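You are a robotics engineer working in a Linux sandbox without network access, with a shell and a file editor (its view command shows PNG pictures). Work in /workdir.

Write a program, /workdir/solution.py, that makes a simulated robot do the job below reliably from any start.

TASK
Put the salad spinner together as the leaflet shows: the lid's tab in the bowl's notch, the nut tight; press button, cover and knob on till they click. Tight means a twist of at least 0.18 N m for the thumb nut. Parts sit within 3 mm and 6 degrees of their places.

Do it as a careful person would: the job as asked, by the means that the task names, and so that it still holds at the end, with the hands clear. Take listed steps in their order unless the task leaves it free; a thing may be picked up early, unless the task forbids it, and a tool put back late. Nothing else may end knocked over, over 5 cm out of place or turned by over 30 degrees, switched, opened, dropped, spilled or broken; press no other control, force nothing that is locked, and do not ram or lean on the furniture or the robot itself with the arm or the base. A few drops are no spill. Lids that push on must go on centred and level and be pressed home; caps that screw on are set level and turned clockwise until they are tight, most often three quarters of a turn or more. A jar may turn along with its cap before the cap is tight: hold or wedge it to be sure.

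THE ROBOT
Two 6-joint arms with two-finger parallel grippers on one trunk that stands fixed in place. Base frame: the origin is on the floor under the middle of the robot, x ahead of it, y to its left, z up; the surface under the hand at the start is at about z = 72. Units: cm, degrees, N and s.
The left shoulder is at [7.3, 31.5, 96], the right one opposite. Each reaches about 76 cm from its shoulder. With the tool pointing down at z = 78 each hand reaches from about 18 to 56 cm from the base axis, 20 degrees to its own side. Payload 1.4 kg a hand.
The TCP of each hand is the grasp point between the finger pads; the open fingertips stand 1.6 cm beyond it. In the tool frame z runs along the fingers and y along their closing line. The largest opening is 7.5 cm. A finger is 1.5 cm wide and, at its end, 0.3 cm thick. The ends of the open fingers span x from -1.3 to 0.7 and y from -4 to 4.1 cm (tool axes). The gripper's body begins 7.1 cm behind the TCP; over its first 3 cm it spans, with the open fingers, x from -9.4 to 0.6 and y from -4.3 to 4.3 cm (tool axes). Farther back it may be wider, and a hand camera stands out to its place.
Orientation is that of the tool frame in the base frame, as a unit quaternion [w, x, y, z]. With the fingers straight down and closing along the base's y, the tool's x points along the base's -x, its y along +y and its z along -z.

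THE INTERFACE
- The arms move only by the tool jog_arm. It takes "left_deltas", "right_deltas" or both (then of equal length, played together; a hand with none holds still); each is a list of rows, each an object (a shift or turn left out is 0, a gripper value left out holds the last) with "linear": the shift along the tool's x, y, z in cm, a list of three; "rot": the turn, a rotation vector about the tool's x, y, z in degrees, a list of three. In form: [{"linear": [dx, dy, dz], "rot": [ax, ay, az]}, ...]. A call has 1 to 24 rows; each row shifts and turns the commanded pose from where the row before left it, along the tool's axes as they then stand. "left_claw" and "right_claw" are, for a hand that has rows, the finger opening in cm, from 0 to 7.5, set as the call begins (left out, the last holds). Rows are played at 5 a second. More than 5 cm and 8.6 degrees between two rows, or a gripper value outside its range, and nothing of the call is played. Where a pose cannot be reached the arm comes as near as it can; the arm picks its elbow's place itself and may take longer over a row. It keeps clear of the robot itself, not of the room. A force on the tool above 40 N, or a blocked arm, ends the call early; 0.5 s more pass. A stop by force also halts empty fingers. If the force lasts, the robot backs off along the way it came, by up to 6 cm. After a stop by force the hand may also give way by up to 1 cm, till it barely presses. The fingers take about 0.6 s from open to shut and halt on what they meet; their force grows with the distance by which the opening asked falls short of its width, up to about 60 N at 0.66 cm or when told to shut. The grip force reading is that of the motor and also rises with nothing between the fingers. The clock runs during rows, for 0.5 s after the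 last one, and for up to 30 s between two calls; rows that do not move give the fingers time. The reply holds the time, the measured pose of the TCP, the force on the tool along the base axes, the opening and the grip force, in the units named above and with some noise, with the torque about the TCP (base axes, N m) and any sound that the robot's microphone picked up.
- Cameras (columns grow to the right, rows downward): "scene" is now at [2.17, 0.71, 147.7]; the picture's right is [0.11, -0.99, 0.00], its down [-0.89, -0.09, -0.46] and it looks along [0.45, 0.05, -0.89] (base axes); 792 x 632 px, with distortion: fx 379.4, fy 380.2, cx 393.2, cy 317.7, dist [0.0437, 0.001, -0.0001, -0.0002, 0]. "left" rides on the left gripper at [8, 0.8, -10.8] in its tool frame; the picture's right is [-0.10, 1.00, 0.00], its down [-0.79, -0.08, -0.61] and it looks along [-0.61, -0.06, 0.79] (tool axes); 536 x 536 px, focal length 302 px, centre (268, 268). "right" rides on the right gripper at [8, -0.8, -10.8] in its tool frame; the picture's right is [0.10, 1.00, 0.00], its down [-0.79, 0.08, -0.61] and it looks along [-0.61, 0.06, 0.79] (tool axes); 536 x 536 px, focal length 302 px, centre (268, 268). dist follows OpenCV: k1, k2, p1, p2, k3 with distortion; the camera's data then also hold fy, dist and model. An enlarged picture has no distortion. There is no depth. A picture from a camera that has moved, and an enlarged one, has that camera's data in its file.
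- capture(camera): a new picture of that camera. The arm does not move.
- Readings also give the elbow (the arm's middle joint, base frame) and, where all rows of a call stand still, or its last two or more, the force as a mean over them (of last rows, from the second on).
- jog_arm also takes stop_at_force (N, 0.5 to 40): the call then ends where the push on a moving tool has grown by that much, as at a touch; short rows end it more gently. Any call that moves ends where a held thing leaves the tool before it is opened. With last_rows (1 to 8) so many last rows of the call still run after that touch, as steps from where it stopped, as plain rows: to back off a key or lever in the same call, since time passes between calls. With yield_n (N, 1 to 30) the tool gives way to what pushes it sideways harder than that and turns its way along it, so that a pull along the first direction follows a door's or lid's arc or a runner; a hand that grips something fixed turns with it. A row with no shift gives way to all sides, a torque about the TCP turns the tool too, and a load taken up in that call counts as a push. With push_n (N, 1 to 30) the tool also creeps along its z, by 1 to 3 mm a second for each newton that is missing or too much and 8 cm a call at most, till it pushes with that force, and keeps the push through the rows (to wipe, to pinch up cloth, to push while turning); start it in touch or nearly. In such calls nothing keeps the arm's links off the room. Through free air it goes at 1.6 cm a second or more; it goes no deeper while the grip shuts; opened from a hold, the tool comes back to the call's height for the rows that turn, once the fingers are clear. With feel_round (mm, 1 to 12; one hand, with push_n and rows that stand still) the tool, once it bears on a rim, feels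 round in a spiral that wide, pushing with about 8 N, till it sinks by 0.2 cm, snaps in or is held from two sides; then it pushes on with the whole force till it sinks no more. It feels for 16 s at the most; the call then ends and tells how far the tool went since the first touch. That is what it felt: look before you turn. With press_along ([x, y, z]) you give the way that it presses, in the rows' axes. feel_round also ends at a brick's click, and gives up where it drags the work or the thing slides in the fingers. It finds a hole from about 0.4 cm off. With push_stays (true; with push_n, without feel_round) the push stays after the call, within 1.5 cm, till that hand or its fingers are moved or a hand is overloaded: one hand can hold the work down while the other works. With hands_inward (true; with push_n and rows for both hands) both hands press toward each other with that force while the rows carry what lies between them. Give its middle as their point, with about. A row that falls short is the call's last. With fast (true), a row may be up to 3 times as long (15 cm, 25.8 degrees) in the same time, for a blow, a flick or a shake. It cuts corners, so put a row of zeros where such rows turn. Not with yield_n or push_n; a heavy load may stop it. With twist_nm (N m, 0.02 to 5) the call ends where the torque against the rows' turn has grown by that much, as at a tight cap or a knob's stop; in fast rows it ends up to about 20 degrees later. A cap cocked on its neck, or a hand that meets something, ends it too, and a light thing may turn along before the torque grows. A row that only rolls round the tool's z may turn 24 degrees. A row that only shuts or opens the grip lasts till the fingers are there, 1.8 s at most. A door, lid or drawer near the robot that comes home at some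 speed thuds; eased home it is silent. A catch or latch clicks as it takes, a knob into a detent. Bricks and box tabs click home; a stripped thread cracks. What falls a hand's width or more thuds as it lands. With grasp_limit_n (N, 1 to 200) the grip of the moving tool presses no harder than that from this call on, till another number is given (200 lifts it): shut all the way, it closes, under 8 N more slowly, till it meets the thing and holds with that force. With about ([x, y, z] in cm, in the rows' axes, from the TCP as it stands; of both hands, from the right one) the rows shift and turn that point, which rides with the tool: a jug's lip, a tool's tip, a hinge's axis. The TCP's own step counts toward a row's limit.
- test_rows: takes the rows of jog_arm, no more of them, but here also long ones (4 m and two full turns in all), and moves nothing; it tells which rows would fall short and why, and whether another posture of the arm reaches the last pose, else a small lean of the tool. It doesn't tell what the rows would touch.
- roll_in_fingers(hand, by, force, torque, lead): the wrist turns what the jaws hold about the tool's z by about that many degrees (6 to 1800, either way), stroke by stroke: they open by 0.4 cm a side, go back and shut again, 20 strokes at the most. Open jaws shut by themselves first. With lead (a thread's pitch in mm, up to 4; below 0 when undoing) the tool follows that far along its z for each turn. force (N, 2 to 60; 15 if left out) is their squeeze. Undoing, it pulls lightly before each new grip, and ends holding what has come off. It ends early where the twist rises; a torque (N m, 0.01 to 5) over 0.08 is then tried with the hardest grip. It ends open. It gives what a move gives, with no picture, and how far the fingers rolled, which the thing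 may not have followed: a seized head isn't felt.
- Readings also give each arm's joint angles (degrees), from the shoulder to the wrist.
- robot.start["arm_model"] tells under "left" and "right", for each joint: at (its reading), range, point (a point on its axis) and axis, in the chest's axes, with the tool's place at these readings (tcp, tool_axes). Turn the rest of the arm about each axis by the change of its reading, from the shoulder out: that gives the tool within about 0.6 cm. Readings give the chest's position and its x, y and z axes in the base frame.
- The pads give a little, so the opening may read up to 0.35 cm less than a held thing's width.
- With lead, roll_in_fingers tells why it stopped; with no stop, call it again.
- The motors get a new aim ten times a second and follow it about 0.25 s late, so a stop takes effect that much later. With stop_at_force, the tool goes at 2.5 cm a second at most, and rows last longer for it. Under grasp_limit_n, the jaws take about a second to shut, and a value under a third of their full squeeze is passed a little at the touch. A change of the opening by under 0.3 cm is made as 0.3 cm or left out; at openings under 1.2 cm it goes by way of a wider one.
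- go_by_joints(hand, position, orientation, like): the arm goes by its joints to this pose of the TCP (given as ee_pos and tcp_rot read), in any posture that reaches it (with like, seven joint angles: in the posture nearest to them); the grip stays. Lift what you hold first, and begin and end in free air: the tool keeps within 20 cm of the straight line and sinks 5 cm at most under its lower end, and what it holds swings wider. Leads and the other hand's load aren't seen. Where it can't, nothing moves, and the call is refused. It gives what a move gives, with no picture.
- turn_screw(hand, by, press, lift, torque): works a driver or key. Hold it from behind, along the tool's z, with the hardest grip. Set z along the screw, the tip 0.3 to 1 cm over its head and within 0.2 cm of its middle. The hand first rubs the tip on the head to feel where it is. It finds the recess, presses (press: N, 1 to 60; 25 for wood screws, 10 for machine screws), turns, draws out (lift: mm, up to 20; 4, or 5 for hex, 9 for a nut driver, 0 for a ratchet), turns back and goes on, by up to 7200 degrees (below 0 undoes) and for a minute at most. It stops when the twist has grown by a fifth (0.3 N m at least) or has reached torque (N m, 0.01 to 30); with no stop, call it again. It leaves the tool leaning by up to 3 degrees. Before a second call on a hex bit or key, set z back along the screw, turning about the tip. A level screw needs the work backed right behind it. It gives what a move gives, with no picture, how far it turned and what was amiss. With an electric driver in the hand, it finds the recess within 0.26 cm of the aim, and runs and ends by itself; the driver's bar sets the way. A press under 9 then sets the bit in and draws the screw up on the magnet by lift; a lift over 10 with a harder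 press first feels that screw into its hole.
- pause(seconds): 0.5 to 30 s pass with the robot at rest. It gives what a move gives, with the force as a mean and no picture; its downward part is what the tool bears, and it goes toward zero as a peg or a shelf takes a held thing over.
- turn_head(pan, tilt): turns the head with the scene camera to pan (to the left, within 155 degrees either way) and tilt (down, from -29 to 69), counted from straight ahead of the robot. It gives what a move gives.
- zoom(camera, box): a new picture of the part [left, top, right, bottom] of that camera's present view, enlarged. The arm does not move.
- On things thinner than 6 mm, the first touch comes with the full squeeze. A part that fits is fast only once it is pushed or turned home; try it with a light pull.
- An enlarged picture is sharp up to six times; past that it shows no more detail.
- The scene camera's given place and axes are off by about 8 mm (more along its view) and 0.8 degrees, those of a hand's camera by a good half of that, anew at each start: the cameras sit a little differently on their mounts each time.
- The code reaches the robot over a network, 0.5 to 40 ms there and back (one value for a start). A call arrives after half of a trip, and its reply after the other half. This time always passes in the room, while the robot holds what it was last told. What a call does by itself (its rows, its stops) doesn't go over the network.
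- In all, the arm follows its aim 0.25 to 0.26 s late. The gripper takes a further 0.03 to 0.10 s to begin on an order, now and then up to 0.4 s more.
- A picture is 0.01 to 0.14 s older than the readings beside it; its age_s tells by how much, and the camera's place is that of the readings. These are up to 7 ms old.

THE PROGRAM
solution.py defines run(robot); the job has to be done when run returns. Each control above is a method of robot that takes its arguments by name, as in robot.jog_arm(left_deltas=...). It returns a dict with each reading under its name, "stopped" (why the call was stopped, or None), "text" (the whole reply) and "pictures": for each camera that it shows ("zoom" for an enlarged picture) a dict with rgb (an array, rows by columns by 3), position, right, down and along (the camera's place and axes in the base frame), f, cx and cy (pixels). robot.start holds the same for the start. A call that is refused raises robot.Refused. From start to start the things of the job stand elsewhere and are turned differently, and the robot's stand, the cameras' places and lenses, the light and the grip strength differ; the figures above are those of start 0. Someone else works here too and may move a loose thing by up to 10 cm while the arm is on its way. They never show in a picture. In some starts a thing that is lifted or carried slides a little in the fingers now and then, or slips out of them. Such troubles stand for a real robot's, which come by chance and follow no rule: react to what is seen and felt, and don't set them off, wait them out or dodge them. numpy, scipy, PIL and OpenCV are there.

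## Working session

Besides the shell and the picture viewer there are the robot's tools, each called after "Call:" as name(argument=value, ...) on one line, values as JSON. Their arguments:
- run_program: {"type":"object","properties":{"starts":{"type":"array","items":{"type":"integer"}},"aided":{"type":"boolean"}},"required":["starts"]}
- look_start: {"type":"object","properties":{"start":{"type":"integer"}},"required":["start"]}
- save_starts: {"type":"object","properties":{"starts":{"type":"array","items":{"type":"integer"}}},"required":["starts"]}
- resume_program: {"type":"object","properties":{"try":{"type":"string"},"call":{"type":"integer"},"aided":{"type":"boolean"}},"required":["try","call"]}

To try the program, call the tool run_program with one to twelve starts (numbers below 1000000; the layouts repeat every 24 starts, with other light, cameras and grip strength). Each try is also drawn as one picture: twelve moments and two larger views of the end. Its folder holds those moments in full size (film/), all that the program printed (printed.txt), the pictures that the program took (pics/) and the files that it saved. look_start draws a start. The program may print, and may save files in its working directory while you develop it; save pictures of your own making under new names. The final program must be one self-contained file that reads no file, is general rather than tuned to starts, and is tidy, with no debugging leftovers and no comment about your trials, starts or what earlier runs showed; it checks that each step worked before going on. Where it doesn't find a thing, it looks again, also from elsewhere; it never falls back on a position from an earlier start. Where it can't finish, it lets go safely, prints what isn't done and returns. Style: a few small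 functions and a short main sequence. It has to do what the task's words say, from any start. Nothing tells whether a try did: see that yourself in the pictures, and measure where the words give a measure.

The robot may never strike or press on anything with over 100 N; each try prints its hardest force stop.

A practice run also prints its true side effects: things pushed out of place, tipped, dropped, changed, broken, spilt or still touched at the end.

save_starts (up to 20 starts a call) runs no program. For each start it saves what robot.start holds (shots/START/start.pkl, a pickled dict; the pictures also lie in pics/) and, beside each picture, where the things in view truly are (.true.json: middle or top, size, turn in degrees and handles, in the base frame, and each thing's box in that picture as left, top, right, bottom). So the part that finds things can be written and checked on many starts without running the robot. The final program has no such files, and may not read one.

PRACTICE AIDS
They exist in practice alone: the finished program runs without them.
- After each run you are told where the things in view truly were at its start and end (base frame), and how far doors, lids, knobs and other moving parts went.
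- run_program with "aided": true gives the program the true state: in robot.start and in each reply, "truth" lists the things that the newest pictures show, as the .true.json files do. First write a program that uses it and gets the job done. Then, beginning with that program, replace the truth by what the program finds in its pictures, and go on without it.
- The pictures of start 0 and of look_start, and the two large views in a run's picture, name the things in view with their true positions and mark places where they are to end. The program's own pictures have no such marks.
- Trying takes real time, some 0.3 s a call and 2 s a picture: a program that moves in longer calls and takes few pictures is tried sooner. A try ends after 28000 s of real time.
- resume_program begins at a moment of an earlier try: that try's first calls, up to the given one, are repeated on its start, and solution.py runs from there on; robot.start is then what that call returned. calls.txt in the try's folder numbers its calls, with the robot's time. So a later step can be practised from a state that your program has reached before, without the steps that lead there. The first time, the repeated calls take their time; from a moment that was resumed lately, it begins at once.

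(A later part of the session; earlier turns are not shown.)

```bash
cd /workdir; cat src/kin.py src/vis.py
```

```text
import functools

import cv2
import numpy as np
from scipy.spatial.transform import Rotation

UP = np.array([0.0, 0.0, 1.0])
SIDE = {'left': 1.0, 'right': -1.0}
LOW = np.array([-140.0, -85.0, -72.0, -175.0, -85.0, -115.0])
HIGH = np.array([140.0, 115.0, 82.0, -5.0, 85.0, 115.0])
STEADY = np.array([-140.0, -85.0, -50.0, -175.0, -85.0, -115.0])
FLIP = np.diag([-1.0, 1.0, -1.0])


def unit(v):
    v = np.asarray(v, float)
    return v / np.maximum(np.linalg.norm(v, axis=-1, keepdims=True), 1e-12)


def rot(degrees):
    """Rotation matrix of a rotation vector in degrees."""
    return cv2.Rodrigues(np.radians(np.asarray(degrees, float)))[0]


def rotvec(R):
    return np.degrees(Rotation.from_matrix(R[:3, :3]).as_rotvec())


def pose(p=(0, 0, 0), R=None):
    T = np.eye(4)
    T[:3, 3] = p
    if R is not None:
        T[:3, :3] = R
    return T


def turn(x=0.0, y=0.0, z=0.0):
    return pose(R=rot([x, y, z]))


def inv(T):
    return pose(-T[:3, :3].T @ T[:3, 3], T[:3, :3].T)


def apply(T, points):
    return np.asarray(points, float) @ T[:3, :3].T + T[:3, 3]


def wrap(angle, period=360.0):
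    return (angle + period / 2) % period - period / 2


def forward(side, q):
    """Tool pose for the joint angles (yaw, shoulder, elbow, pitch, swing, roll)."""
    T = pose([6, 30 * SIDE[side], 96]) @ turn(z=q[0]) @ pose([2, 0, 0]) @ turn(y=q[1])
    T = T @ pose([0, 0, 26.4]) @ turn(y=q[2]) @ pose([24.5, 0, 6]) @ turn(y=q[3])
    return T @ pose([0, 0, -7.4]) @ turn(x=q[4]) @ turn(z=q[5]) @ pose([-4.4, 0, -16.63], FLIP)


def inverse(side, T):
    """Joint angles for a tool pose, or for many; beyond reach the elbow comes out past its limit."""
    R = T[..., :3, :3] @ FLIP
    x, y, z = np.moveaxis(T[..., :3, 3] + R @ [4.4, 0, 16.63] - [6, 30 * SIDE[side], 96], -1, 0)
    yaw = np.arctan2(y, x)
    c, s = np.cos(yaw)[..., None], np.sin(yaw)[..., None]
    ahead, across = c * R[..., 0, :] + s * R[..., 1, :], c * R[..., 1, :] - s * R[..., 0, :]
    pitch = np.arctan2(ahead[..., 2], R[..., 2, 2])
    swing, roll = np.arcsin(np.clip(-across[..., 2], -1, 1)), np.arctan2(across[..., 0], across[..., 1])
    r, h = np.hypot(x, y) - 2 + 7.4 * np.sin(pitch), z + 7.4 * np.cos(pitch)
    fore = np.hypot(24.5, 6)
    bend = np.arccos(np.clip((r * r + h * h - 26.4 ** 2 - fore ** 2) / (2 * 26.4 * fore), -1, 1))
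    shoulder = np.arctan2(r, h) - np.arctan2(fore * np.sin(bend), 26.4 + fore * np.cos(bend))
    elbow = bend - np.arctan2(24.5, 6)
    return np.degrees(np.stack([yaw, shoulder, elbow, pitch - shoulder - elbow, swing, roll], -1))


def hand_pose(p, heading, lean):
    """Tool pose whose fingers lean from straight down toward the heading."""
    return pose(p, rot([0, 0, heading]) @ rot([0, -lean, 0]) @ FLIP)


def rise(height):
    return pose([0, 0, height])


def twist(A, B, point=(0, 0, 0)):
    """Shift of a point, and turn, in base axes, that take pose A to pose B."""
    return np.r_[apply(B, point) - apply(A, point), rotvec(B[:3, :3] @ A[:3, :3].T)]


def tilt(T):
    return np.degrees(np.arccos(np.clip(T[2, 2], -1, 1)))


def yaw_of(T):
    return np.degrees(np.arctan2(T[1, 0] - T[0, 1], T[0, 0] + T[1, 1]))


def first(item):
    return item[0]


# ---------------------------------------------------------------- shapes and edge fitting

class Shape:
    """Solids given as lofts (rings x points x 3, bottom up, anticlockwise), with their edges.

    A loft that ends on its first ring is a hoop; any other is capped."""

    def __init__(self, *lofts):
        self.lofts = lofts
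        ends, normals, triangles = [], [], []
        for loft in lofts:
            hoop = np.allclose(loft[0], loft[-1])
            caps = loft[[-2, 1]] if hoop else loft[[0, -1]] * 0 + loft[[0, -1]].mean(1, keepdims=True)
            a = np.concatenate([caps[:1], loft, caps[1:]])
            b = np.roll(a, -1, axis=1)
            n = unit(np.cross(b[1:] - a[:-1], a[1:] - b[:-1]))
            ends += [np.stack([a[1:-1], b[1:-1]], 2), np.stack([a[1:-2], a[2:-1]], 2)]
            normals += [np.stack([n[:-1], n[1:]], 2), np.stack([np.roll(n, 1, axis=1), n], 2)[1:-1]]
            triangles += [np.stack([a[1:-1], b[1:-1], b[2:]], 2), np.stack([a[:-2], b[1:-1], a[1:-1]], 2)]
        self.ends = np.concatenate([e.reshape(-1, 2, 3) for e in ends])
        self.normals = np.concatenate([n.reshape(-1, 2, 3) for n in normals])
        self.triangles = np.concatenate([t.reshape(-1, 3, 3) for t in triangles])
        self.sharp = (self.normals[:, 0] * self.normals[:, 1]).sum(1) < 0.82
        self.points = np.concatenate([loft.reshape(-1, 3) for loft in lofts])
        self.middle = (self.points.min(0) + self.points.max(0)) / 2
        self.radius = np.linalg.norm(self.points - self.middle, axis=1).max()


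def loft(*rings, at=(0, 0)):
    """Rings are pairs of a flat outline and its height."""
    return np.array([np.c_[np.add(outline, at), np.full(len(outline), z)] for outline, z in rings])


def circle(radius, n=40):
    a = np.arange(n) * 2 * np.pi / n
    return np.reshape(radius, (-1, 1)) * np.c_[np.cos(a), np.sin(a)]


def lathe(*profile, at=(0, 0), n=40):
    return loft(*[(circle(r, n), z) for r, z in profile], at=at)


def hoop(inner, outer, bottom, top, at=(0, 0), n=72):
    return lathe((inner, bottom), (outer, bottom), (outer, top), (inner, top), (inner, bottom), at=at, n=n)


def prism(outline, bottom, top, at=(0, 0)):
    return loft((outline, bottom), (outline, top), at=at)


def oblong(length, width, corner=0.0):
    signs = np.array([[1, 1], [-1, 1], [-1, -1], [1, -1]])
    centres = signs * [length / 2 - corner, width / 2 - corner]
    if not corner:
        return centres
    arcs = circle(corner, 24)
    return np.concatenate([c + np.roll(arcs, -6 * k, axis=0)[:7] for k, c in enumerate(centres)])


def cog(teeth, flank, phase=0.0):
    """Outline of a gear; the flank lists (radius, half width) from root to tip."""
    half = [(r, np.arcsin(w / r)) for r, w in flank]
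    tooth = np.array([(r, -a) for r, a in half] + half[::-1])
    a = (np.arange(teeth)[:, None] * 2 * np.pi / teeth + tooth[:, 1] + np.radians(phase)).ravel()
    return np.tile(tooth[:, 0], teeth)[:, None] * np.c_[np.cos(a), np.sin(a)]


class View:
    """A picture without distortion, and the pose of its camera."""

    def __init__(self, picture, camera=None):
        self.rgb = np.ascontiguousarray(picture['rgb'])
        self.f, self.centre = picture['f'], np.array([picture['cx'], picture['cy']]) - 0.5
        self.size = np.array(self.rgb.shape[1::-1])
        self.camera = camera_pose(picture) if camera is None else camera
        self.eye = self.camera[:3, 3]
        self.smooth = cv2.GaussianBlur(self.rgb.astype(np.float32), (0, 0), 0.8)

    def moved(self, T):
        self.camera = T @ self.camera
        self.eye = self.camera[:3, 3]
        return self

    def project(self, points):
        p = (points - self.eye) @ self.camera[:3, :3]
        depth = np.maximum(p[..., 2], 0.5)
        return p[..., :2] / depth[..., None] * self.f + self.centre, depth

    def ray(self, pixel):
        return unit(self.camera[:3, :3] @ np.r_[(pixel - self.centre) / self.f, 1])

    def at_height(self, pixel, z):
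        ray = self.ray(pixel)
        return self.eye + ray * (z - self.eye[2]) / min(ray[2], -0.02)

    def sample(self, pixels):
        xy = pixels.astype(np.float32)
        return cv2.remap(self.smooth, xy[..., 0], xy[..., 1], cv2.INTER_LINEAR, borderMode=cv2.BORDER_REPLICATE)


def camera_pose(picture):
    axes = np.array([picture['right'], picture['down'], picture['along']], float).T
    return pose(picture['position'], Rotation.from_matrix(axes).as_matrix())


def cross2(a, b):
    return a[..., 0] * b[..., 1] - a[..., 1] * b[..., 0]


def hidden(view, points, triangles):
    """Which points lie behind any of the triangles."""
    uv, depth = view.project(points)
    corners, depths = view.project(triangles)
    area = cross2(corners[:, 1] - corners[:, 0], corners[:, 2] - corners[:, 0])
    corners, depths, area = corners[area < -1e-6], depths[area < -1e-6], area[area < -1e-6]
    low, high = corners.min(1), corners.max(1)
    u, v = uv[:, :1], uv[:, 1:]
    i, j = np.nonzero((u >= low[:, 0]) & (u <= high[:, 0]) & (v >= low[:, 1]) & (v <= high[:, 1]))
    d = corners[j] - uv[i, None]
    share = cross2(d[:, [1, 2, 0]], d[:, [2, 0, 1]]) / area[j, None]
    covered = (share >= 0).all(1) & ((share / depths[j]).sum(1) * (depth[i] - 0.02) > 1)
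    return np.bincount(i[covered], minlength=len(points)) > 0


def outline(view, shape, T, blockers=(), count=700):
    """Points of the shape's creases and contours that the view shows, and their directions."""
    eye = apply(inv(T), view.eye)
    facing = (shape.normals * (eye - shape.ends[:, :1])).sum(2) > 0
    edges = np.nonzero((facing[:, 0] != facing[:, 1]) | (shape.sharp & facing.any(1)))[0]
    uv = view.project(apply(T, shape.ends[edges]))[0]
    near = ((uv.max(1) > 0) & (uv.min(1) < view.size)).all(1)
    length = np.minimum(np.linalg.norm(uv[:, 1] - uv[:, 0], axis=1), 400) * near + 1e-9
    total = np.cumsum(length)
    steps = np.arange(0.5, count) * total[-1] / count
    k = np.searchsorted(total, steps)
    edges, share = edges[k], (total[k] - steps) / length[k]
    along = shape.ends[edges, 1] - shape.ends[edges, 0]
    points = shape.ends[edges, 0] + along * share[:, None]
    lifted = apply(T, points + 0.012 * unit(shape.normals[edges].sum(1)))
    uv = view.project(lifted)[0]
    seen = ((uv > 3) & (uv < view.size - 4)).all(1)
    for body, place in [*blockers, (shape, T)]:
        seen[seen] = ~hidden(view, lifted[seen], apply(place, body.triangles))
    return points[seen], unit(along[seen])


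def edge_offsets(view, points, along, reach):
    """For each point: the edge's normal in the picture, the way to the likeliest edge, its clarity."""
    uv = view.project(points)[0]
    tangent = unit(view.project(points + 0.01 * along)[0] - uv)
    normal = tangent[:, ::-1] * [1, -1]
    step = max(0.7, reach / 10)
    way = np.arange(-int(2.5 * reach / step) - 3, int(2.5 * reach / step) + 4) * step
    line = uv[:, None] + way[:, None] * normal[:, None]
    sides = [view.sample(line + k * (1.5 + step) * tangent[:, None]) for k in (-1, 0, 1)]
    colour = sum(sides) / 3
    rise = np.linalg.norm(colour[:, 2:] - colour[:, :-2], axis=2) / (2 * step) ** 0.6
    slant = np.linalg.norm(sides[2] - sides[0], axis=2)[:, 2:-2] / (2 * step) ** 0.6
    before, peak, after = rise[:, :-2], rise[:, 1:-1], rise[:, 2:]
    contrast = np.maximum(peak - 0.4 * slant, 0) / (1.2 + 0.012 * colour[:, 2:-2].mean(2))
    clarity = contrast ** 2 / (contrast ** 2 + 1) * ((peak > before) & (peak >= after))
    way = way[2:-2] + 0.5 * step * (after - before) / np.maximum(2 * peak - before - after, 1e-6)
    best = np.argmax(clarity * np.exp(-0.5 * (way / reach) ** 2), axis=1)
    rows = np.arange(len(uv))
    return normal, np.where(clarity[rows, best] > 0, way[rows, best], 0), clarity[rows, best]


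def pixel_slopes(view, points, normal, pivot):
    """How far the points move along their normals for a shift, and a turn about the pivot."""
    p = (points - view.eye) @ view.camera[:3, :3]
    g = np.c_[normal, -(normal * p[:, :2]).sum(1) / p[:, 2]] * (view.f / p[:, 2:]) @ view.camera[:3, :3].T
    return np.c_[g, np.cross(points - pivot, g) * np.radians(1)]


def nudged(T, step, pivot):
    return pose(pivot + step[:3], rot(step[3:])) @ pose(-pivot) @ T


def fit(view, shape, T, blockers=(), reach=(12, 6, 3, 1.5), doubt=(1.0, 10.0), count=700):
    """Draw the pose onto the picture's edges. Gives the share of edges that match, and the pose.

    The doubt (cm and degrees, or one for each base axis) tells how far the first pose may be off."""
    stiffness = np.repeat(1 / np.square(doubt), 6 // len(doubt))
    gone, score = np.zeros(6), 0.0
    for span in reach:
        local, along = outline(view, shape, T, blockers, count)
        if len(local) < 12:
            return 0.0, T
        for _ in range(3):
            points, pivot = apply(T, local), apply(T, shape.middle)
            normal, way, clarity = edge_offsets(view, points, along @ T[:3, :3].T, span)
            slopes, step = pixel_slopes(view, points, normal, pivot), np.zeros(6)
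            for scale in (span, 0.6 * span, 0.35 * span):
                weight = clarity / (1 + ((way - slopes @ step) / scale) ** 2) ** 2 / (2 * span) ** 2
                step = np.linalg.solve(slopes.T @ (slopes * weight[:, None]) + np.diag(stiffness),
                                       slopes.T @ (weight * way) - stiffness * gone)
            T, gone = nudged(T, step, pivot), gone + step
        score = np.mean(clarity * np.exp(-0.5 * ((way - slopes @ step) / (0.6 * span)) ** 2))
    return float(score), T


def edge_maps(view, shrink, liking=None):
    """Clarity of edges in a shrunken picture, one spread map for each of eight directions."""
    small = cv2.resize(view.smooth, None, fx=1 / shrink, fy=1 / shrink, interpolation=cv2.INTER_AREA)
    gx, gy = cv2.Sobel(small, -1, 1, 0) / 4, cv2.Sobel(small, -1, 0, 1) / 4
    xx, yy, xy = (gx * gx).sum(2), (gy * gy).sum(2), (gx * gy).sum(2)
    clarity = (xx + yy) / (xx + yy + (3 + 0.08 * small.mean(2)) ** 2)
    if liking is not None:
        clarity *= cv2.dilate(cv2.resize(liking.astype(np.float32), small.shape[1::-1]), np.ones((3, 3)))
    angle = np.arctan2(2 * xy, xx - yy)
    maps = [clarity * np.maximum(np.cos(angle - k * np.pi / 4), 0) ** 2 for k in range(8)]
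    return np.array([cv2.GaussianBlur(cv2.dilate(m.astype(np.float32), np.ones((3, 3))), (0, 0), 1.0) for m in maps])


def search(view, shape, guesses, slack, liking=None, blockers=(), keep=5, doubt=(1.5, 15.0)):
    """Slide each guess up to slack (cm) across the picture, and fit the best. Gives (score, pose), best first."""
    depth = view.project(apply(guesses[0], shape.middle))[1]
    shrink = max(1.5, shape.radius * view.f / depth / 30)
    span = int(slack * view.f / depth / shrink) + 1
    maps = np.pad(edge_maps(view, shrink, liking), ((0, 0), (span, span + 2), (span, span + 2)))
    windows = np.lib.stride_tricks.sliding_window_view(maps, (2 * span + 1, 2 * span + 1), axis=(1, 2))
    found = []
    for T in guesses:
        local, along = outline(view, shape, T, blockers, 160)
        if len(local) < 10:
            continue
        points = apply(T, local)
        uv = view.project(points)[0]
        way = view.project(points + 0.01 * along @ T[:3, :3].T)[0] - uv
        direction = np.round(np.arctan2(way[:, 0], -way[:, 1]) * 8 / np.pi).astype(int) % 8
        u, v = (uv / shrink).astype(int).T
        scores = windows[direction, v, u].mean(0)
        down, right = np.array(np.unravel_index(scores.argmax(), scores.shape)) - span
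        found.append((scores.max(), pose(view.camera[:3, :2] @ [right, down] * shrink * depth / view.f) @ T))
    found.sort(key=first, reverse=True)
    reach = np.geomspace(2.5 * shrink, 1.8, 4)
    fits = [fit(view, shape, T, blockers, reach, doubt, 350) for _, T in found[:keep]]
    return sorted(fits, key=first, reverse=True)
```

```bash
cd /workdir; cat src/models.py src/parts.py src/survey.py src/plan.py
```

```text
# ---------------------------------------------------------------- the parts, in cm

FINGER = np.array([[[-8.5, 0.18, -7.0], [0.82, 0.18, -7.0], [0.82, 3.0, -7.0], [-8.5, 2.6, -7.0]],
                   [[-4.5, 0.18, -3.0], [0.82, 0.18, -3.5], [0.82, 1.43, -3.5], [-4.5, 1.06, -3.0]],
                   [[-1.59, 0.0, 0.3], [0.79, 0.0, -1.45], [0.79, 0.61, -1.45], [-1.59, 0.35, 0.3]],
                   [[-0.48, 0.0, 1.43], [0.57, 0.0, 1.44], [0.57, 0.27, 1.44], [-0.48, 0.27, 1.43]]])


def fingertips(opening):
    """The ends of both fingers in the tool frame, as the hand camera sees them."""
    one = FINGER[1:] + [0, opening / 2, 0]
    shape = Shape(one, one[:, ::-1] * [1, -1, 1])
    root = (shape.ends[:, :, 2] < -2.9).all(1)
    shape.normals[root], shape.sharp[root] = 0, False
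    return shape


def hand_shape(opening, margin):
    """Fingers, body and camera of a hand, for what they hide."""
    one = FINGER + [0, opening / 2, 0] + margin * np.array([[-1, -1, 1], [1, -1, 1], [1, 1, 1], [-1, 1, 1]])
    return Shape(one, one[:, ::-1] * [1, -1, 1], prism(oblong(10, 9), -26, -7.1, at=(-4.4, 0)))


def crank_outline():
    arc = circle(0.7, 24)
    half = np.concatenate([[5.9, 0.27] + arc[:7], [[1.4, 1.4]], [-0.7, 0.7] + arc[6:13]])
    return np.concatenate([half, half[::-1] * [1, -1]])


def plug(outline, z, at=(0, 0), depth=0.2):
    """The mouth of a hole at this height."""
    return prism(outline, *sorted((z - depth, z)), at=at)


AXLE, BOSS, PIN = (3.456, 0), (-6.0, 0), (5.5, 0)
SHAFT = [lathe((0.77, 0), (0.77, 2.45), (0.62, 2.6)), prism(oblong(0.79, 0.79), 2.6, 4.0)]
SHAPES = {
    'bowl': Shape(lathe((8.03, 0), (8.03, 0.37), (9.49, 9.93), (7.6, 1.8), (7.1, 0.9), (6.2, 0.45), (0.01, 0.4), n=72),
                  lathe((1.4, 0.55), (1.4, 1.05)), lathe((0.5, 1.05), (0.5, 2.35), (0.1, 2.75), n=24),
                  np.array([[[-1.27, y, 8.97], [0, y, 7.34], [1.27, y, 8.97]] for y in (-9.43, -9.46)])),
    'basket': Shape(lathe((7.06, 0), (8.25, 6.52), (8.45, 6.52), (8.45, 7.39), (7.99, 7.39), (7.99, 6.52), (6.7, 1.8),
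                          (6.3, 0.9), (5.5, 0.3), (0.01, 0.1), n=72), lathe((1.3, 0.3), (1.3, 1.08)), plug(circle(0.56), 1.08)),
    'drive plate': Shape(lathe((8.45, -0.3), (8.45, 0), n=72), *SHAFT,
                         *[apply(turn(z=45 * k), prism(oblong(6.58, 0.16), 0, 0.13, at=(4.49, 0))) for k in range(8)]),
    'lid': Shape(lathe((9.7, -0.4), (9.7, 0), n=72), plug(circle(1.22), 0), lathe((0.9, 0), (0.9, 0.85), at=AXLE),
                 lathe((0.38, 0.85), (0.38, 5.38), (0.29, 5.48), at=AXLE, n=24),
                 lathe((1.5, 0), (1.5, 1.4), at=BOSS), plug(circle(1.2), 1.4, BOSS),
                 *[prism(oblong(2.36, 0.2), 0, 0.32, at=(x, y)) for x in (-0.4, 4.23) for y in (-3.11, 3.11)],
                 prism(oblong(2.0, 1.15), -0.8, 0, at=(0, -9.5))),
    'bush': Shape(lathe((1.15, 0), (1.15, 0.6)), lathe((1.6, 0.6), (1.6, 1.4)), plug(circle(0.853), 1.4),
                  plug(circle(0.853), 0, depth=-0.2)),
    'small gear': Shape(prism(cog(12, [(0.88, 0.155), (1.12, 0.125), (1.323, 0.054)]), 0, 0.9), lathe((0.88, 0.9), (0.88, 1.7)),
                        plug(oblong(0.886, 0.886), 1.7), plug(oblong(0.886, 0.886), 0, depth=-0.2)),
    'large gear': Shape(prism(cog(24, [(1.997, 0.154), (2.25, 0.124), (2.443, 0.053)], 7.5), 0, 0.9), lathe((1.02, 0.9), (1.02, 2.6)),
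                        prism(oblong(1.4, 1.4), 2.6, 3.5), plug(circle(0.443, 24), 3.5), plug(circle(0.443, 24), 0, depth=-0.2)),
    'button': Shape(lathe((0.85, 0), (1.0, 0.15), (1.0, 1.42)), lathe((1.4, 1.42), (1.4, 2.31), (0.7, 2.48), (0.01, 2.5))),
    'cover': Shape(loft((oblong(8.7, 5.8, 1.13), 0), (oblong(8.7, 5.8, 1.13), 2.9), (oblong(8.1, 5.2, 0.83), 3.2)),
                   plug(circle(1.12), 3.2, (1.41, 0)), plug(oblong(8.2, 5.3, 0.88), 0, depth=-0.2)),
    'crank': Shape(prism(crank_outline(), 0, 0.9), plug(oblong(1.5, 1.5), 0.9), plug(oblong(1.5, 1.5), 0, depth=-0.2),
                   lathe((0.4, 0.9), (0.4, 2.48), (0.28, 2.6), at=PIN, n=24)),
    'nut': Shape(lathe((1.31, 0), (1.31, 1.2), (1.11, 1.5)), plug(circle(0.45, 24), 0, depth=-0.2)),
    'knob': Shape(lathe((1.09, 0), (1.09, 1.8), (1.245, 2.6), (1.095, 3.1), (0.57, 3.3)), plug(circle(0.55, 24), 0, depth=-0.2)),
}


TABLE, BOARD = 72.0, 72.8
# Windows of hue, saturation and brightness (as a multiple of the picture's median).
COLOURS = {'white': ((-99, 199), (-1, 55), (1.12, 9)), 'black': ((-99, 199), (-1, 100), (0, 0.58)),
           'green': ((35, 68), (100, 999), (0.3, 9)), 'yellow': ((17.5, 30), (165, 999), (0.4, 9)),
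           'orange': ((7, 16.5), (172, 999), (0.5, 9)), 'red': ((-8, 6), (140, 999), (0.4, 9))}
SPOKES = {'drive plate': 8, 'small gear': 12, 'large gear': 24}
# Turns after which a part looks nearly, but not quite, the same.
TWINS = {'drive plate': (0, 45), 'lid': (0, -8, 8), 'small gear': (0, 30, 60), 'large gear': range(0, 90, 15), 'cover': (0, 180)}
ROUND = range(0, 360, 15)


class Part:
    """What is known of a part.

    blob: core radius, outer radius and height of its patch of colour; period: the turn that leaves it unchanged (0 if round);
    leaning, lying: the tilts at which it may be found on an edge or on its side;
    holds: (point where the fingertips may cross it, headings of the hand, width), best first;
    mate, seat: the part that carries it, and its origin in that part's frame;
    gates: heights over the seat where it must be centred, and how well;
    drop: how far over the seat it may be let go."""

    def __init__(self, name, colour=None, blob=None, period=0, leaning=(), lying=(), holds=(), mate=None, seat=None, gates=(), drop=0.1):
        self.name, self.shape, self.colour, self.blob = name, SHAPES[name], colour, blob
        self.period, self.leaning, self.lying = period, leaning, lying
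        self.mate, self.seat, self.gates, self.drop = mate, seat, gates, drop
        self.big = self.shape.radius > 6
        self.pose, self.placed = None, False
        grips = [(pose(point) @ hand_pose((0, 0, 0), heading, lean) @ pose([-0.2, 0, max(abs(lean) - 45, 0) / 50 - 1.44]),
                  width, 0.6 * point_rank) for point_rank, (points, headings, width) in enumerate(holds)
                 for point, heading in zip(np.broadcast_to(points, (len(headings), 3)), headings) for lean in range(-180, 180, 5)]
        self.grips = [np.array(column) for column in zip(*grips)]

    def attitudes(self):
        """The ways it may be turned as it lies about."""
        spins = np.arange(3) * 120 / SPOKES[self.name] if self.name in SPOKES else np.arange(0, self.period or 1, 15)
        flat = [turn(y=angle) @ turn(z=spin) for angle in ([0] if self.big else [0, 180]) for spin in spins]
        leaning = [turn(z=a) @ turn(y=angle) @ turn(z=spin - a) for angle in self.leaning
                   for a in range(0, 360, 60 if angle < 25 else 30) for spin in spins]
        lying = [turn(z=a) @ turn(y=angle) @ turn(z=spin) for angle in self.lying
                 for a in range(0, 360, 30) for spin in (spins if self.period < 360 else (0, 90, 180, 270))]
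        return flat + leaning + lying

    def odds(self, T):
        """Parts mostly stand upright."""
        return 1.0 if tilt(T) < 4 or self.name == 'knob' else 0.85 if self.name == 'crank' and tilt(T) > 40 else 0.96


def make_parts():
    """The parts in the leaflet's order."""
    rim = [[apply(turn(z=a), (0, y, z)) for a in ROUND for y in (8.22, -8.22)] for z in (6.45, 6.7)]
    parts = [
        Part('bowl'),
        Part('basket', 'green', (7.0, 15.0, 4.0), holds=[(points, np.repeat(ROUND, 2), 0.46) for points in rim],
             mate='bowl', seat=(0, 0, 0.9), gates=[(9.0, 0.5), (1.9, 0.15)], drop=1.3),
        Part('drive plate', 'white', (7.0, 13.0, 1.7), 90,
             holds=[((0, 0, 1.0), ROUND, 1.54), ((0, 0, 1.7), ROUND, 1.54), ((0, 0, 2.9), ROUND, 0.8)],
             mate='bowl', seat=(0, 0, 8.72), gates=[(2.3, 0.25), (0.8, 0.12)], drop=0.2),
        Part('lid', 'white', (8.0, 14.0, 1.8), 360,
             holds=[((*AXLE, 2.0), ROUND, 0.76), ((*AXLE, 3.2), ROUND, 0.76), ((*BOSS, 0.5), ROUND, 3.0)],
             mate='bowl', seat=(0, 0, 10.29), gates=[(3.0, 0.25), (0.8, 0.12)], drop=0.2),
        Part('bush', 'black', (1.7, 3.5, 1.2), 0, (20, 40), (90,), [((0, 0, 0.7), ROUND, 3.2), ((0, 0, 0.95), ROUND, 3.2)],
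             mate='lid', seat=(0, 0, -0.6), gates=[(3.05, 0.12), (1.65, 0.1)], drop=0.3),
        Part('small gear', 'yellow', (1.3, 3.0, 1.2), 90, (20, 38), (70, 112),
             [((0, 0, 0.42), ROUND, 2.6), ((0, 0, 0.6), ROUND, 2.6), ((0, 0, 1.15), ROUND, 1.76)],
             mate='drive plate', seat=(0, 0, 2.45), gates=[(1.55, 0.03)], drop=0.3),
        Part('large gear', 'orange', (2.5, 5.0, 1.5), 90, (17,), (120,), [((0, 0, 1.4), ROUND, 2.04), ((0, 0, 1.9), ROUND, 2.04)],
             mate='lid', seat=(*AXLE, 0.85), gates=[(4.63, 0.06), (1.1, 0.1)], drop=0.2),
        Part('button', 'red', (1.6, 3.5, 1.6), 0, (30, 100), (73,), [((0, 0, 1.85), ROUND, 2.8)],
             mate='lid', seat=(*BOSS, 0.02), gates=[(1.38, 0.1)], drop=0.3),
        Part('cover', 'green', (4.0, 8.0, 2.5), 360, (9,), (90,), [((0, 0, 1.5), (0, 180), 5.8), ((0, 0, 2.1), (0, 180), 5.8)],
             mate='lid', seat=(AXLE[0] - 1.41, 0, 0), gates=[(5.5, 0.4), (2.6, 0.2), (1.75, 0.07)], drop=0.3),
        Part('crank', 'white', (2.2, 6.0, 1.2), 360, (18,), (90, 163), [((0.6, 0, 0.42), (0, 180), 2.8), ((0.6, 0, 0.6), (0, 180), 2.8)],
             mate='large gear', seat=(0, 0, 2.6), gates=[(2.05, 0.15), (0.9, 0.03)], drop=0.2),
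        Part('nut', 'black', (1.5, 3.5, 1.2), 0, (18, 35), (90,), [((0, 0, 0.45), ROUND, 2.6), ((0, 0, 0.7), ROUND, 2.6)],
             mate='lid', seat=(*AXLE, 4.37), gates=[(1.15, 0.06)], drop=0.8),
        Part('knob', 'green', (1.6, 3.8, 1.7), 0, (60, 110), (86,), [((0, 0, 1.2), ROUND, 2.4), ((0, 0, 1.8), ROUND, 2.4)],
             mate='crank', seat=(*PIN, 0.9), gates=[(1.7, 0.08)], drop=0.6)]
    return {part.name: part for part in parts}


# ---------------------------------------------------------------- finding the parts

def likeness(view, colour):
    """Which pixels of the view have this colour."""
    hsv = cv2.cvtColor(view.smooth / 255, cv2.COLOR_RGB2HSV) * [0.5, 255, 1]
    hsv[..., 0] = (hsv[..., 0] + 20) % 180 - 20
    hsv[..., 2] /= np.median(hsv[..., 2])
    low, high = np.transpose(COLOURS[colour])
    return ((hsv > low) & (hsv < high)).all(2)


def silhouette(view, shape, T):
    mask = np.zeros(view.rgb.shape[:2], np.uint8)
    for corners in np.clip(view.project(apply(T, shape.triangles))[0], -3000, 3000).round().astype(np.int32):
        cv2.fillConvexPoly(mask, corners, 1)
    return mask


def blobs(view, part, known):
    """Places on the table with a patch of the part's colour and size, likeliest first."""
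    if part.name == 'bowl':
        guesses = [pose([x, y, TABLE]) for x in (40, 52, 64) for y in range(-48, 49, 12)]
        fits = search(view, part.shape, guesses, 7, keep=8, doubt=(1.0, 0.5))
        return [view.at_height(view.project(apply(T, part.shape.middle))[0], TABLE + part.shape.middle[2]) for _, T in fits]
    if part.colour == 'white':
        mask = view.smooth.min(2) / np.median(view.smooth.max(2))
    else:
        mask = likeness(view, part.colour).astype(np.float32)
    for other in known:
        if other.colour == part.colour:
            mask[cv2.dilate(silhouette(view, other.shape, other.pose), np.ones((5, 5))) > 0] = np.median(mask)
    core, around, height = part.blob
    x, y = np.mgrid[15:90:0.3, -78:78:0.3]
    grid = np.dstack([x, y, np.full_like(x, TABLE + height)])
    uv = view.project(grid)[0].astype(np.float32)
    plan = cv2.GaussianBlur(cv2.remap(mask, uv[..., 0], uv[..., 1], cv2.INTER_LINEAR), (0, 0), core / 0.6)
    ring = [np.roll(plan, shift, (0, 1)) for shift in circle(around / 0.3, 12).round().astype(int)]
    response = (plan - np.sort(ring, axis=0)[-3]) * (x > 23) * (x < 78)
    peaks = (response >= cv2.dilate(response, np.ones((int(around * 4) | 1,) * 2))) & (response > 0.08)
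    return grid[peaks][np.argsort(-response[peaks])]


def resting(part, attitude, x, y, floor):
    """The part's pose, so turned, with its middle over (x, y) and its lowest point on the floor."""
    points, middle = apply(attitude, part.shape.points), apply(attitude, part.shape.middle)
    return pose([x - middle[0], y - middle[1], floor - points[:, 2].min()]) @ attitude


def overlap(view, part, T, liking, blockers):
    """How well the part's colour fills its silhouette and ends with it; 1 where colour tells nothing."""
    if part.big or part.colour == 'white':
        return 1.0
    inside = silhouette(view, part.shape, T)
    width = int(0.25 * view.f / view.project(T[:3, 3])[1]) + 2
    around = cv2.dilate(inside, np.ones((2 * width + 1,) * 2)) > 0
    for body, place in blockers:
        if body not in SHAPES.values():
            around &= silhouette(view, body, place) == 0
    inside, liking = (inside > 0) & around, liking & around
    return min(1.0, 0.25 + (inside & liking).sum() / max(1, (inside | liking).sum()))


def polish(view, shape, T, blockers, doubt):
    """Fit afresh from poses close by, since edges that lie close together are easily mistaken."""
    best = fit(view, shape, T, blockers, (3, 1.8), doubt)
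    for _ in range(3):
        score, T = best
        pivot = apply(T, shape.middle)
        depth = view.project(pivot)[1]
        size = min(0.03 * shape.radius + 0.04, 8 * depth / view.f)
        axes = np.array([*view.camera[:3, :2].T, unit(pivot - view.eye) * min(depth / shape.radius, 3 * doubt[0] / size)])
        for shift in np.r_[axes, -axes, 2 * axes[2:], -2 * axes[2:]] * size:
            best = max(best, fit(view, shape, pose(shift) @ T, blockers, (4, 2.5, 1.8), doubt, 400), key=first)
        if best[0] < score + 0.02:
            break
    return best


def match(view, part, guesses, slack, doubt, blockers=(), twins=True):
    """The best fit near any of the guesses, as (score, pose); edges and colour both count."""
    liking = None if part.big else likeness(view, part.colour)
    fits = search(view, part.shape, guesses, slack, liking, blockers, 5 if part.big else 10, doubt)
    if not fits:
        return 0.0, guesses[0]
    T = max(fits, key=lambda item: item[0] * overlap(view, part, item[1], liking, blockers) * part.odds(item[1]))[1]
    if part.name == 'bowl':
        T = mark_turn(view, T)
    score, T = polish(view, part.shape, T, blockers, doubt)
    if twins and part.name in TWINS:
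        twins = [T @ turn(z=a) for a in TWINS[part.name]]
        score, T = max((fit(view, part.shape, P, blockers, (6, 3, 1.8), doubt, 1500) for P in twins), key=first)
    return score * overlap(view, part, T, liking, blockers), T


def mark_turn(view, T):
    """Turn the bowl's pose so that its mark lies on the green triangle under the notch."""
    green = cv2.GaussianBlur(likeness(view, 'green').astype(np.float32), (0, 0), 3)
    poses = [T @ turn(z=a) for a in range(0, 360, 2)]
    probes = [[0, -9.4, 8.4], [-1.5, -9.2, 7.6], [1.5, -9.2, 7.6], [0, -9.4, 9.6]]
    uv = view.project(np.array([apply(P, probes) for P in poses]))[0].astype(np.float32)
    seen = cv2.remap(green, uv[..., 0], uv[..., 1], cv2.INTER_LINEAR)
    return poses[np.argmax(seen[:, 0] - seen[:, 1:].max(1))]


def locate(view, part, spot, floors, doubt):
    """Fit the part, however it lies on one of the floors, to the patch of colour at the spot."""
    pixel, guesses = view.project(spot)[0], []
    for floor in floors:
        for attitude in part.attitudes():
            level = apply(resting(part, attitude, 0, 0, floor), part.shape.middle)[2]
            guesses.append(resting(part, attitude, *view.at_height(pixel, level)[:2], floor))
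    return match(view, part, guesses, min(4.0, 0.8 + 0.7 * part.shape.radius), doubt)


# ---------------------------------------------------------------- choosing how to take a part

def solids(things):
    """Each loft of the (shape, pose, wall) things as a box with round corners; with a wall, as a tube."""
    frames, sizes = [], []
    for shape, T, wall in things:
        for points in (piece.reshape(-1, 3) for piece in shape.lofts):
            middle, half = (points.max(0) + points.min(0)) / 2, np.ptp(points, axis=0) / 2
            corner = (half[:2].sum() - np.abs(points - middle)[:, :2].sum(1).max()) / (2 - np.sqrt(2))
            frames.append(inv(T @ pose(middle)))
            sizes.append([*half, min(corner, *half[:2]), wall or 99])
    return np.array(frames), np.array(sizes)


def hand_points(opening):
    """Points on the hand and on its camera's line of sight, each with the room it needs."""
    shares = np.r_[0:2:0.2, 2:3.01:0.125]
    rings = np.array([np.interp(shares, range(4), column) for column in FINGER.reshape(4, -1).T]).T.reshape(-1, 4, 3)
    one = np.concatenate([rings[:, a] + (rings[:, b] - rings[:, a]) * s for a, b in ((0, 1), (3, 2)) for s in np.linspace(0, 1, 4)])
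    one = np.c_[one + [0, opening / 2, 0], 0.1 + 0.1 * np.maximum(-one[:, 2], 0)]
    body = [[x, y, z, 1.5] for x in (-9.4, -6, -2.7, 0.6) for y in (-4.3, -1.5, 1.5, 4.3) for z in (-7.5, -11, -15)]
    camera = [[8.5, 0, -11.4, 3.1], [4, 0, -10.5, 2.0], *([8 * s, 0, -10.8 * s, 0.2] for s in (0.35, 0.5, 0.65, 0.8))]
    return np.concatenate([one, one * [1, -1, 1, 1], body, camera])


def room(T, hand, obstacles, floor):
    """How far the hand, in this pose, stays clear of the obstacles and of the floor."""
    points, need = apply(T, hand[:, :3]), hand[:, 3]
    frames, sizes = obstacles
    near = np.linalg.norm(frames[:, :3] @ T[:, 3], axis=1) < np.linalg.norm(sizes[:, :3], axis=1) + 20
    frames, sizes = frames[near], sizes[near, None]
    d = np.abs(points @ frames[:, :3, :3].transpose(0, 2, 1) + frames[:, None, :3, 3]) - sizes[..., :3]
    flat = d[..., :2] + sizes[..., 3:4]
    side = np.linalg.norm(np.maximum(flat, 0), axis=2) + np.minimum(flat.max(2), 0) - sizes[..., 3]
    side = np.maximum(side, -side - sizes[..., 4])
    distance = np.hypot(np.maximum(side, 0), np.maximum(d[..., 2], 0)) + np.minimum(np.maximum(side, d[..., 2]), 0)
    ground = points[:, 2] - np.where(need > 1.4, BOARD, floor)
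    return (np.minimum(distance.min(0, initial=99), ground) - need).min()


def strain(q):
    """How awkward these joint angles are; endless near their limits."""
    cost = (q[..., 4] / 45) ** 2 + (q[..., 5] / 65) ** 2 + (np.maximum(-30 - q[..., 2], 0) / 16) ** 2
    return np.where(((q > LOW + 6) & (q < HIGH - 6)).all(-1), cost, np.inf)


class Move:
    """A way to take a part from where it lies to a goal."""

    def __init__(self, cost, arm, grip, width, goal):
        self.cost, self.arm, self.grip, self.width, self.goal = cost, arm, grip, width, goal


def best_move(arms, part, start, goals, obstacles, on_table=False):
    """The least awkward move with room for the hand at both ends, or None."""
    grips, widths, costs = part.grips
    own = [(part.shape, start, None)] * (part.name != 'basket')
    at_start, at_goal = solids(obstacles + own), solids(obstacles)
    floor = apply(start, part.shape.points)[:, 2].min()
    if min(abs(tilt(start) - flat) for flat in (0, 180, *part.lying)) > 4:
        floor += 0.6
    options = []
    for arm in arms:
        here = costs + strain(arm.joints(start @ grips)) + 9 * np.maximum(0.8 + (start @ grips)[:, 2, 2], 0) ** 2
        usable = np.nonzero(np.isfinite(here) & ((start @ grips)[:, 2, 2] < -0.3))[0]
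        ends = np.array(goals)[:, None] @ grips[usable]
        there = strain(arm.joints(ends)) + 9 * np.maximum(0.8 + ends[..., 2, 2], 0) ** 2
        options += [(here[usable[k]] + there[g, k], arm, usable[k], g) for g, k in zip(*np.nonzero(np.isfinite(there)))]
    options.sort(key=first)
    known = {}

    def clear(T, opening, things, ground):
        key = (np.round(T, 2) + 0.0).tobytes(), opening, id(things)
        if key not in known:
            known[key] = room(T, hand_points_at(opening), things, ground)
        return known[key]

    best = None
    for cost, arm, k, g in options:
        if best and cost > best.cost:
            break
        taking = clear(start @ grips[k], min(widths[k] + 1.4, 7.5), at_start, floor)
        if taking < 0:
            continue
        leaving = 1.0 if part.name == 'basket' and not on_table else clear(
            rise(0.1 if on_table else part.drop) @ goals[g] @ grips[k], widths[k] + 0.7, at_goal, TABLE)
        if leaving < 0:
            continue
        cost += 3 * max(0.15 - taking, 0) + 3 * max(0.15 - leaving, 0)
        if not best or cost < best.cost:
            best = Move(cost, arm, grips[k], widths[k], goals[g])
    return best


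hand_points_at = functools.lru_cache(None)(hand_points)
```

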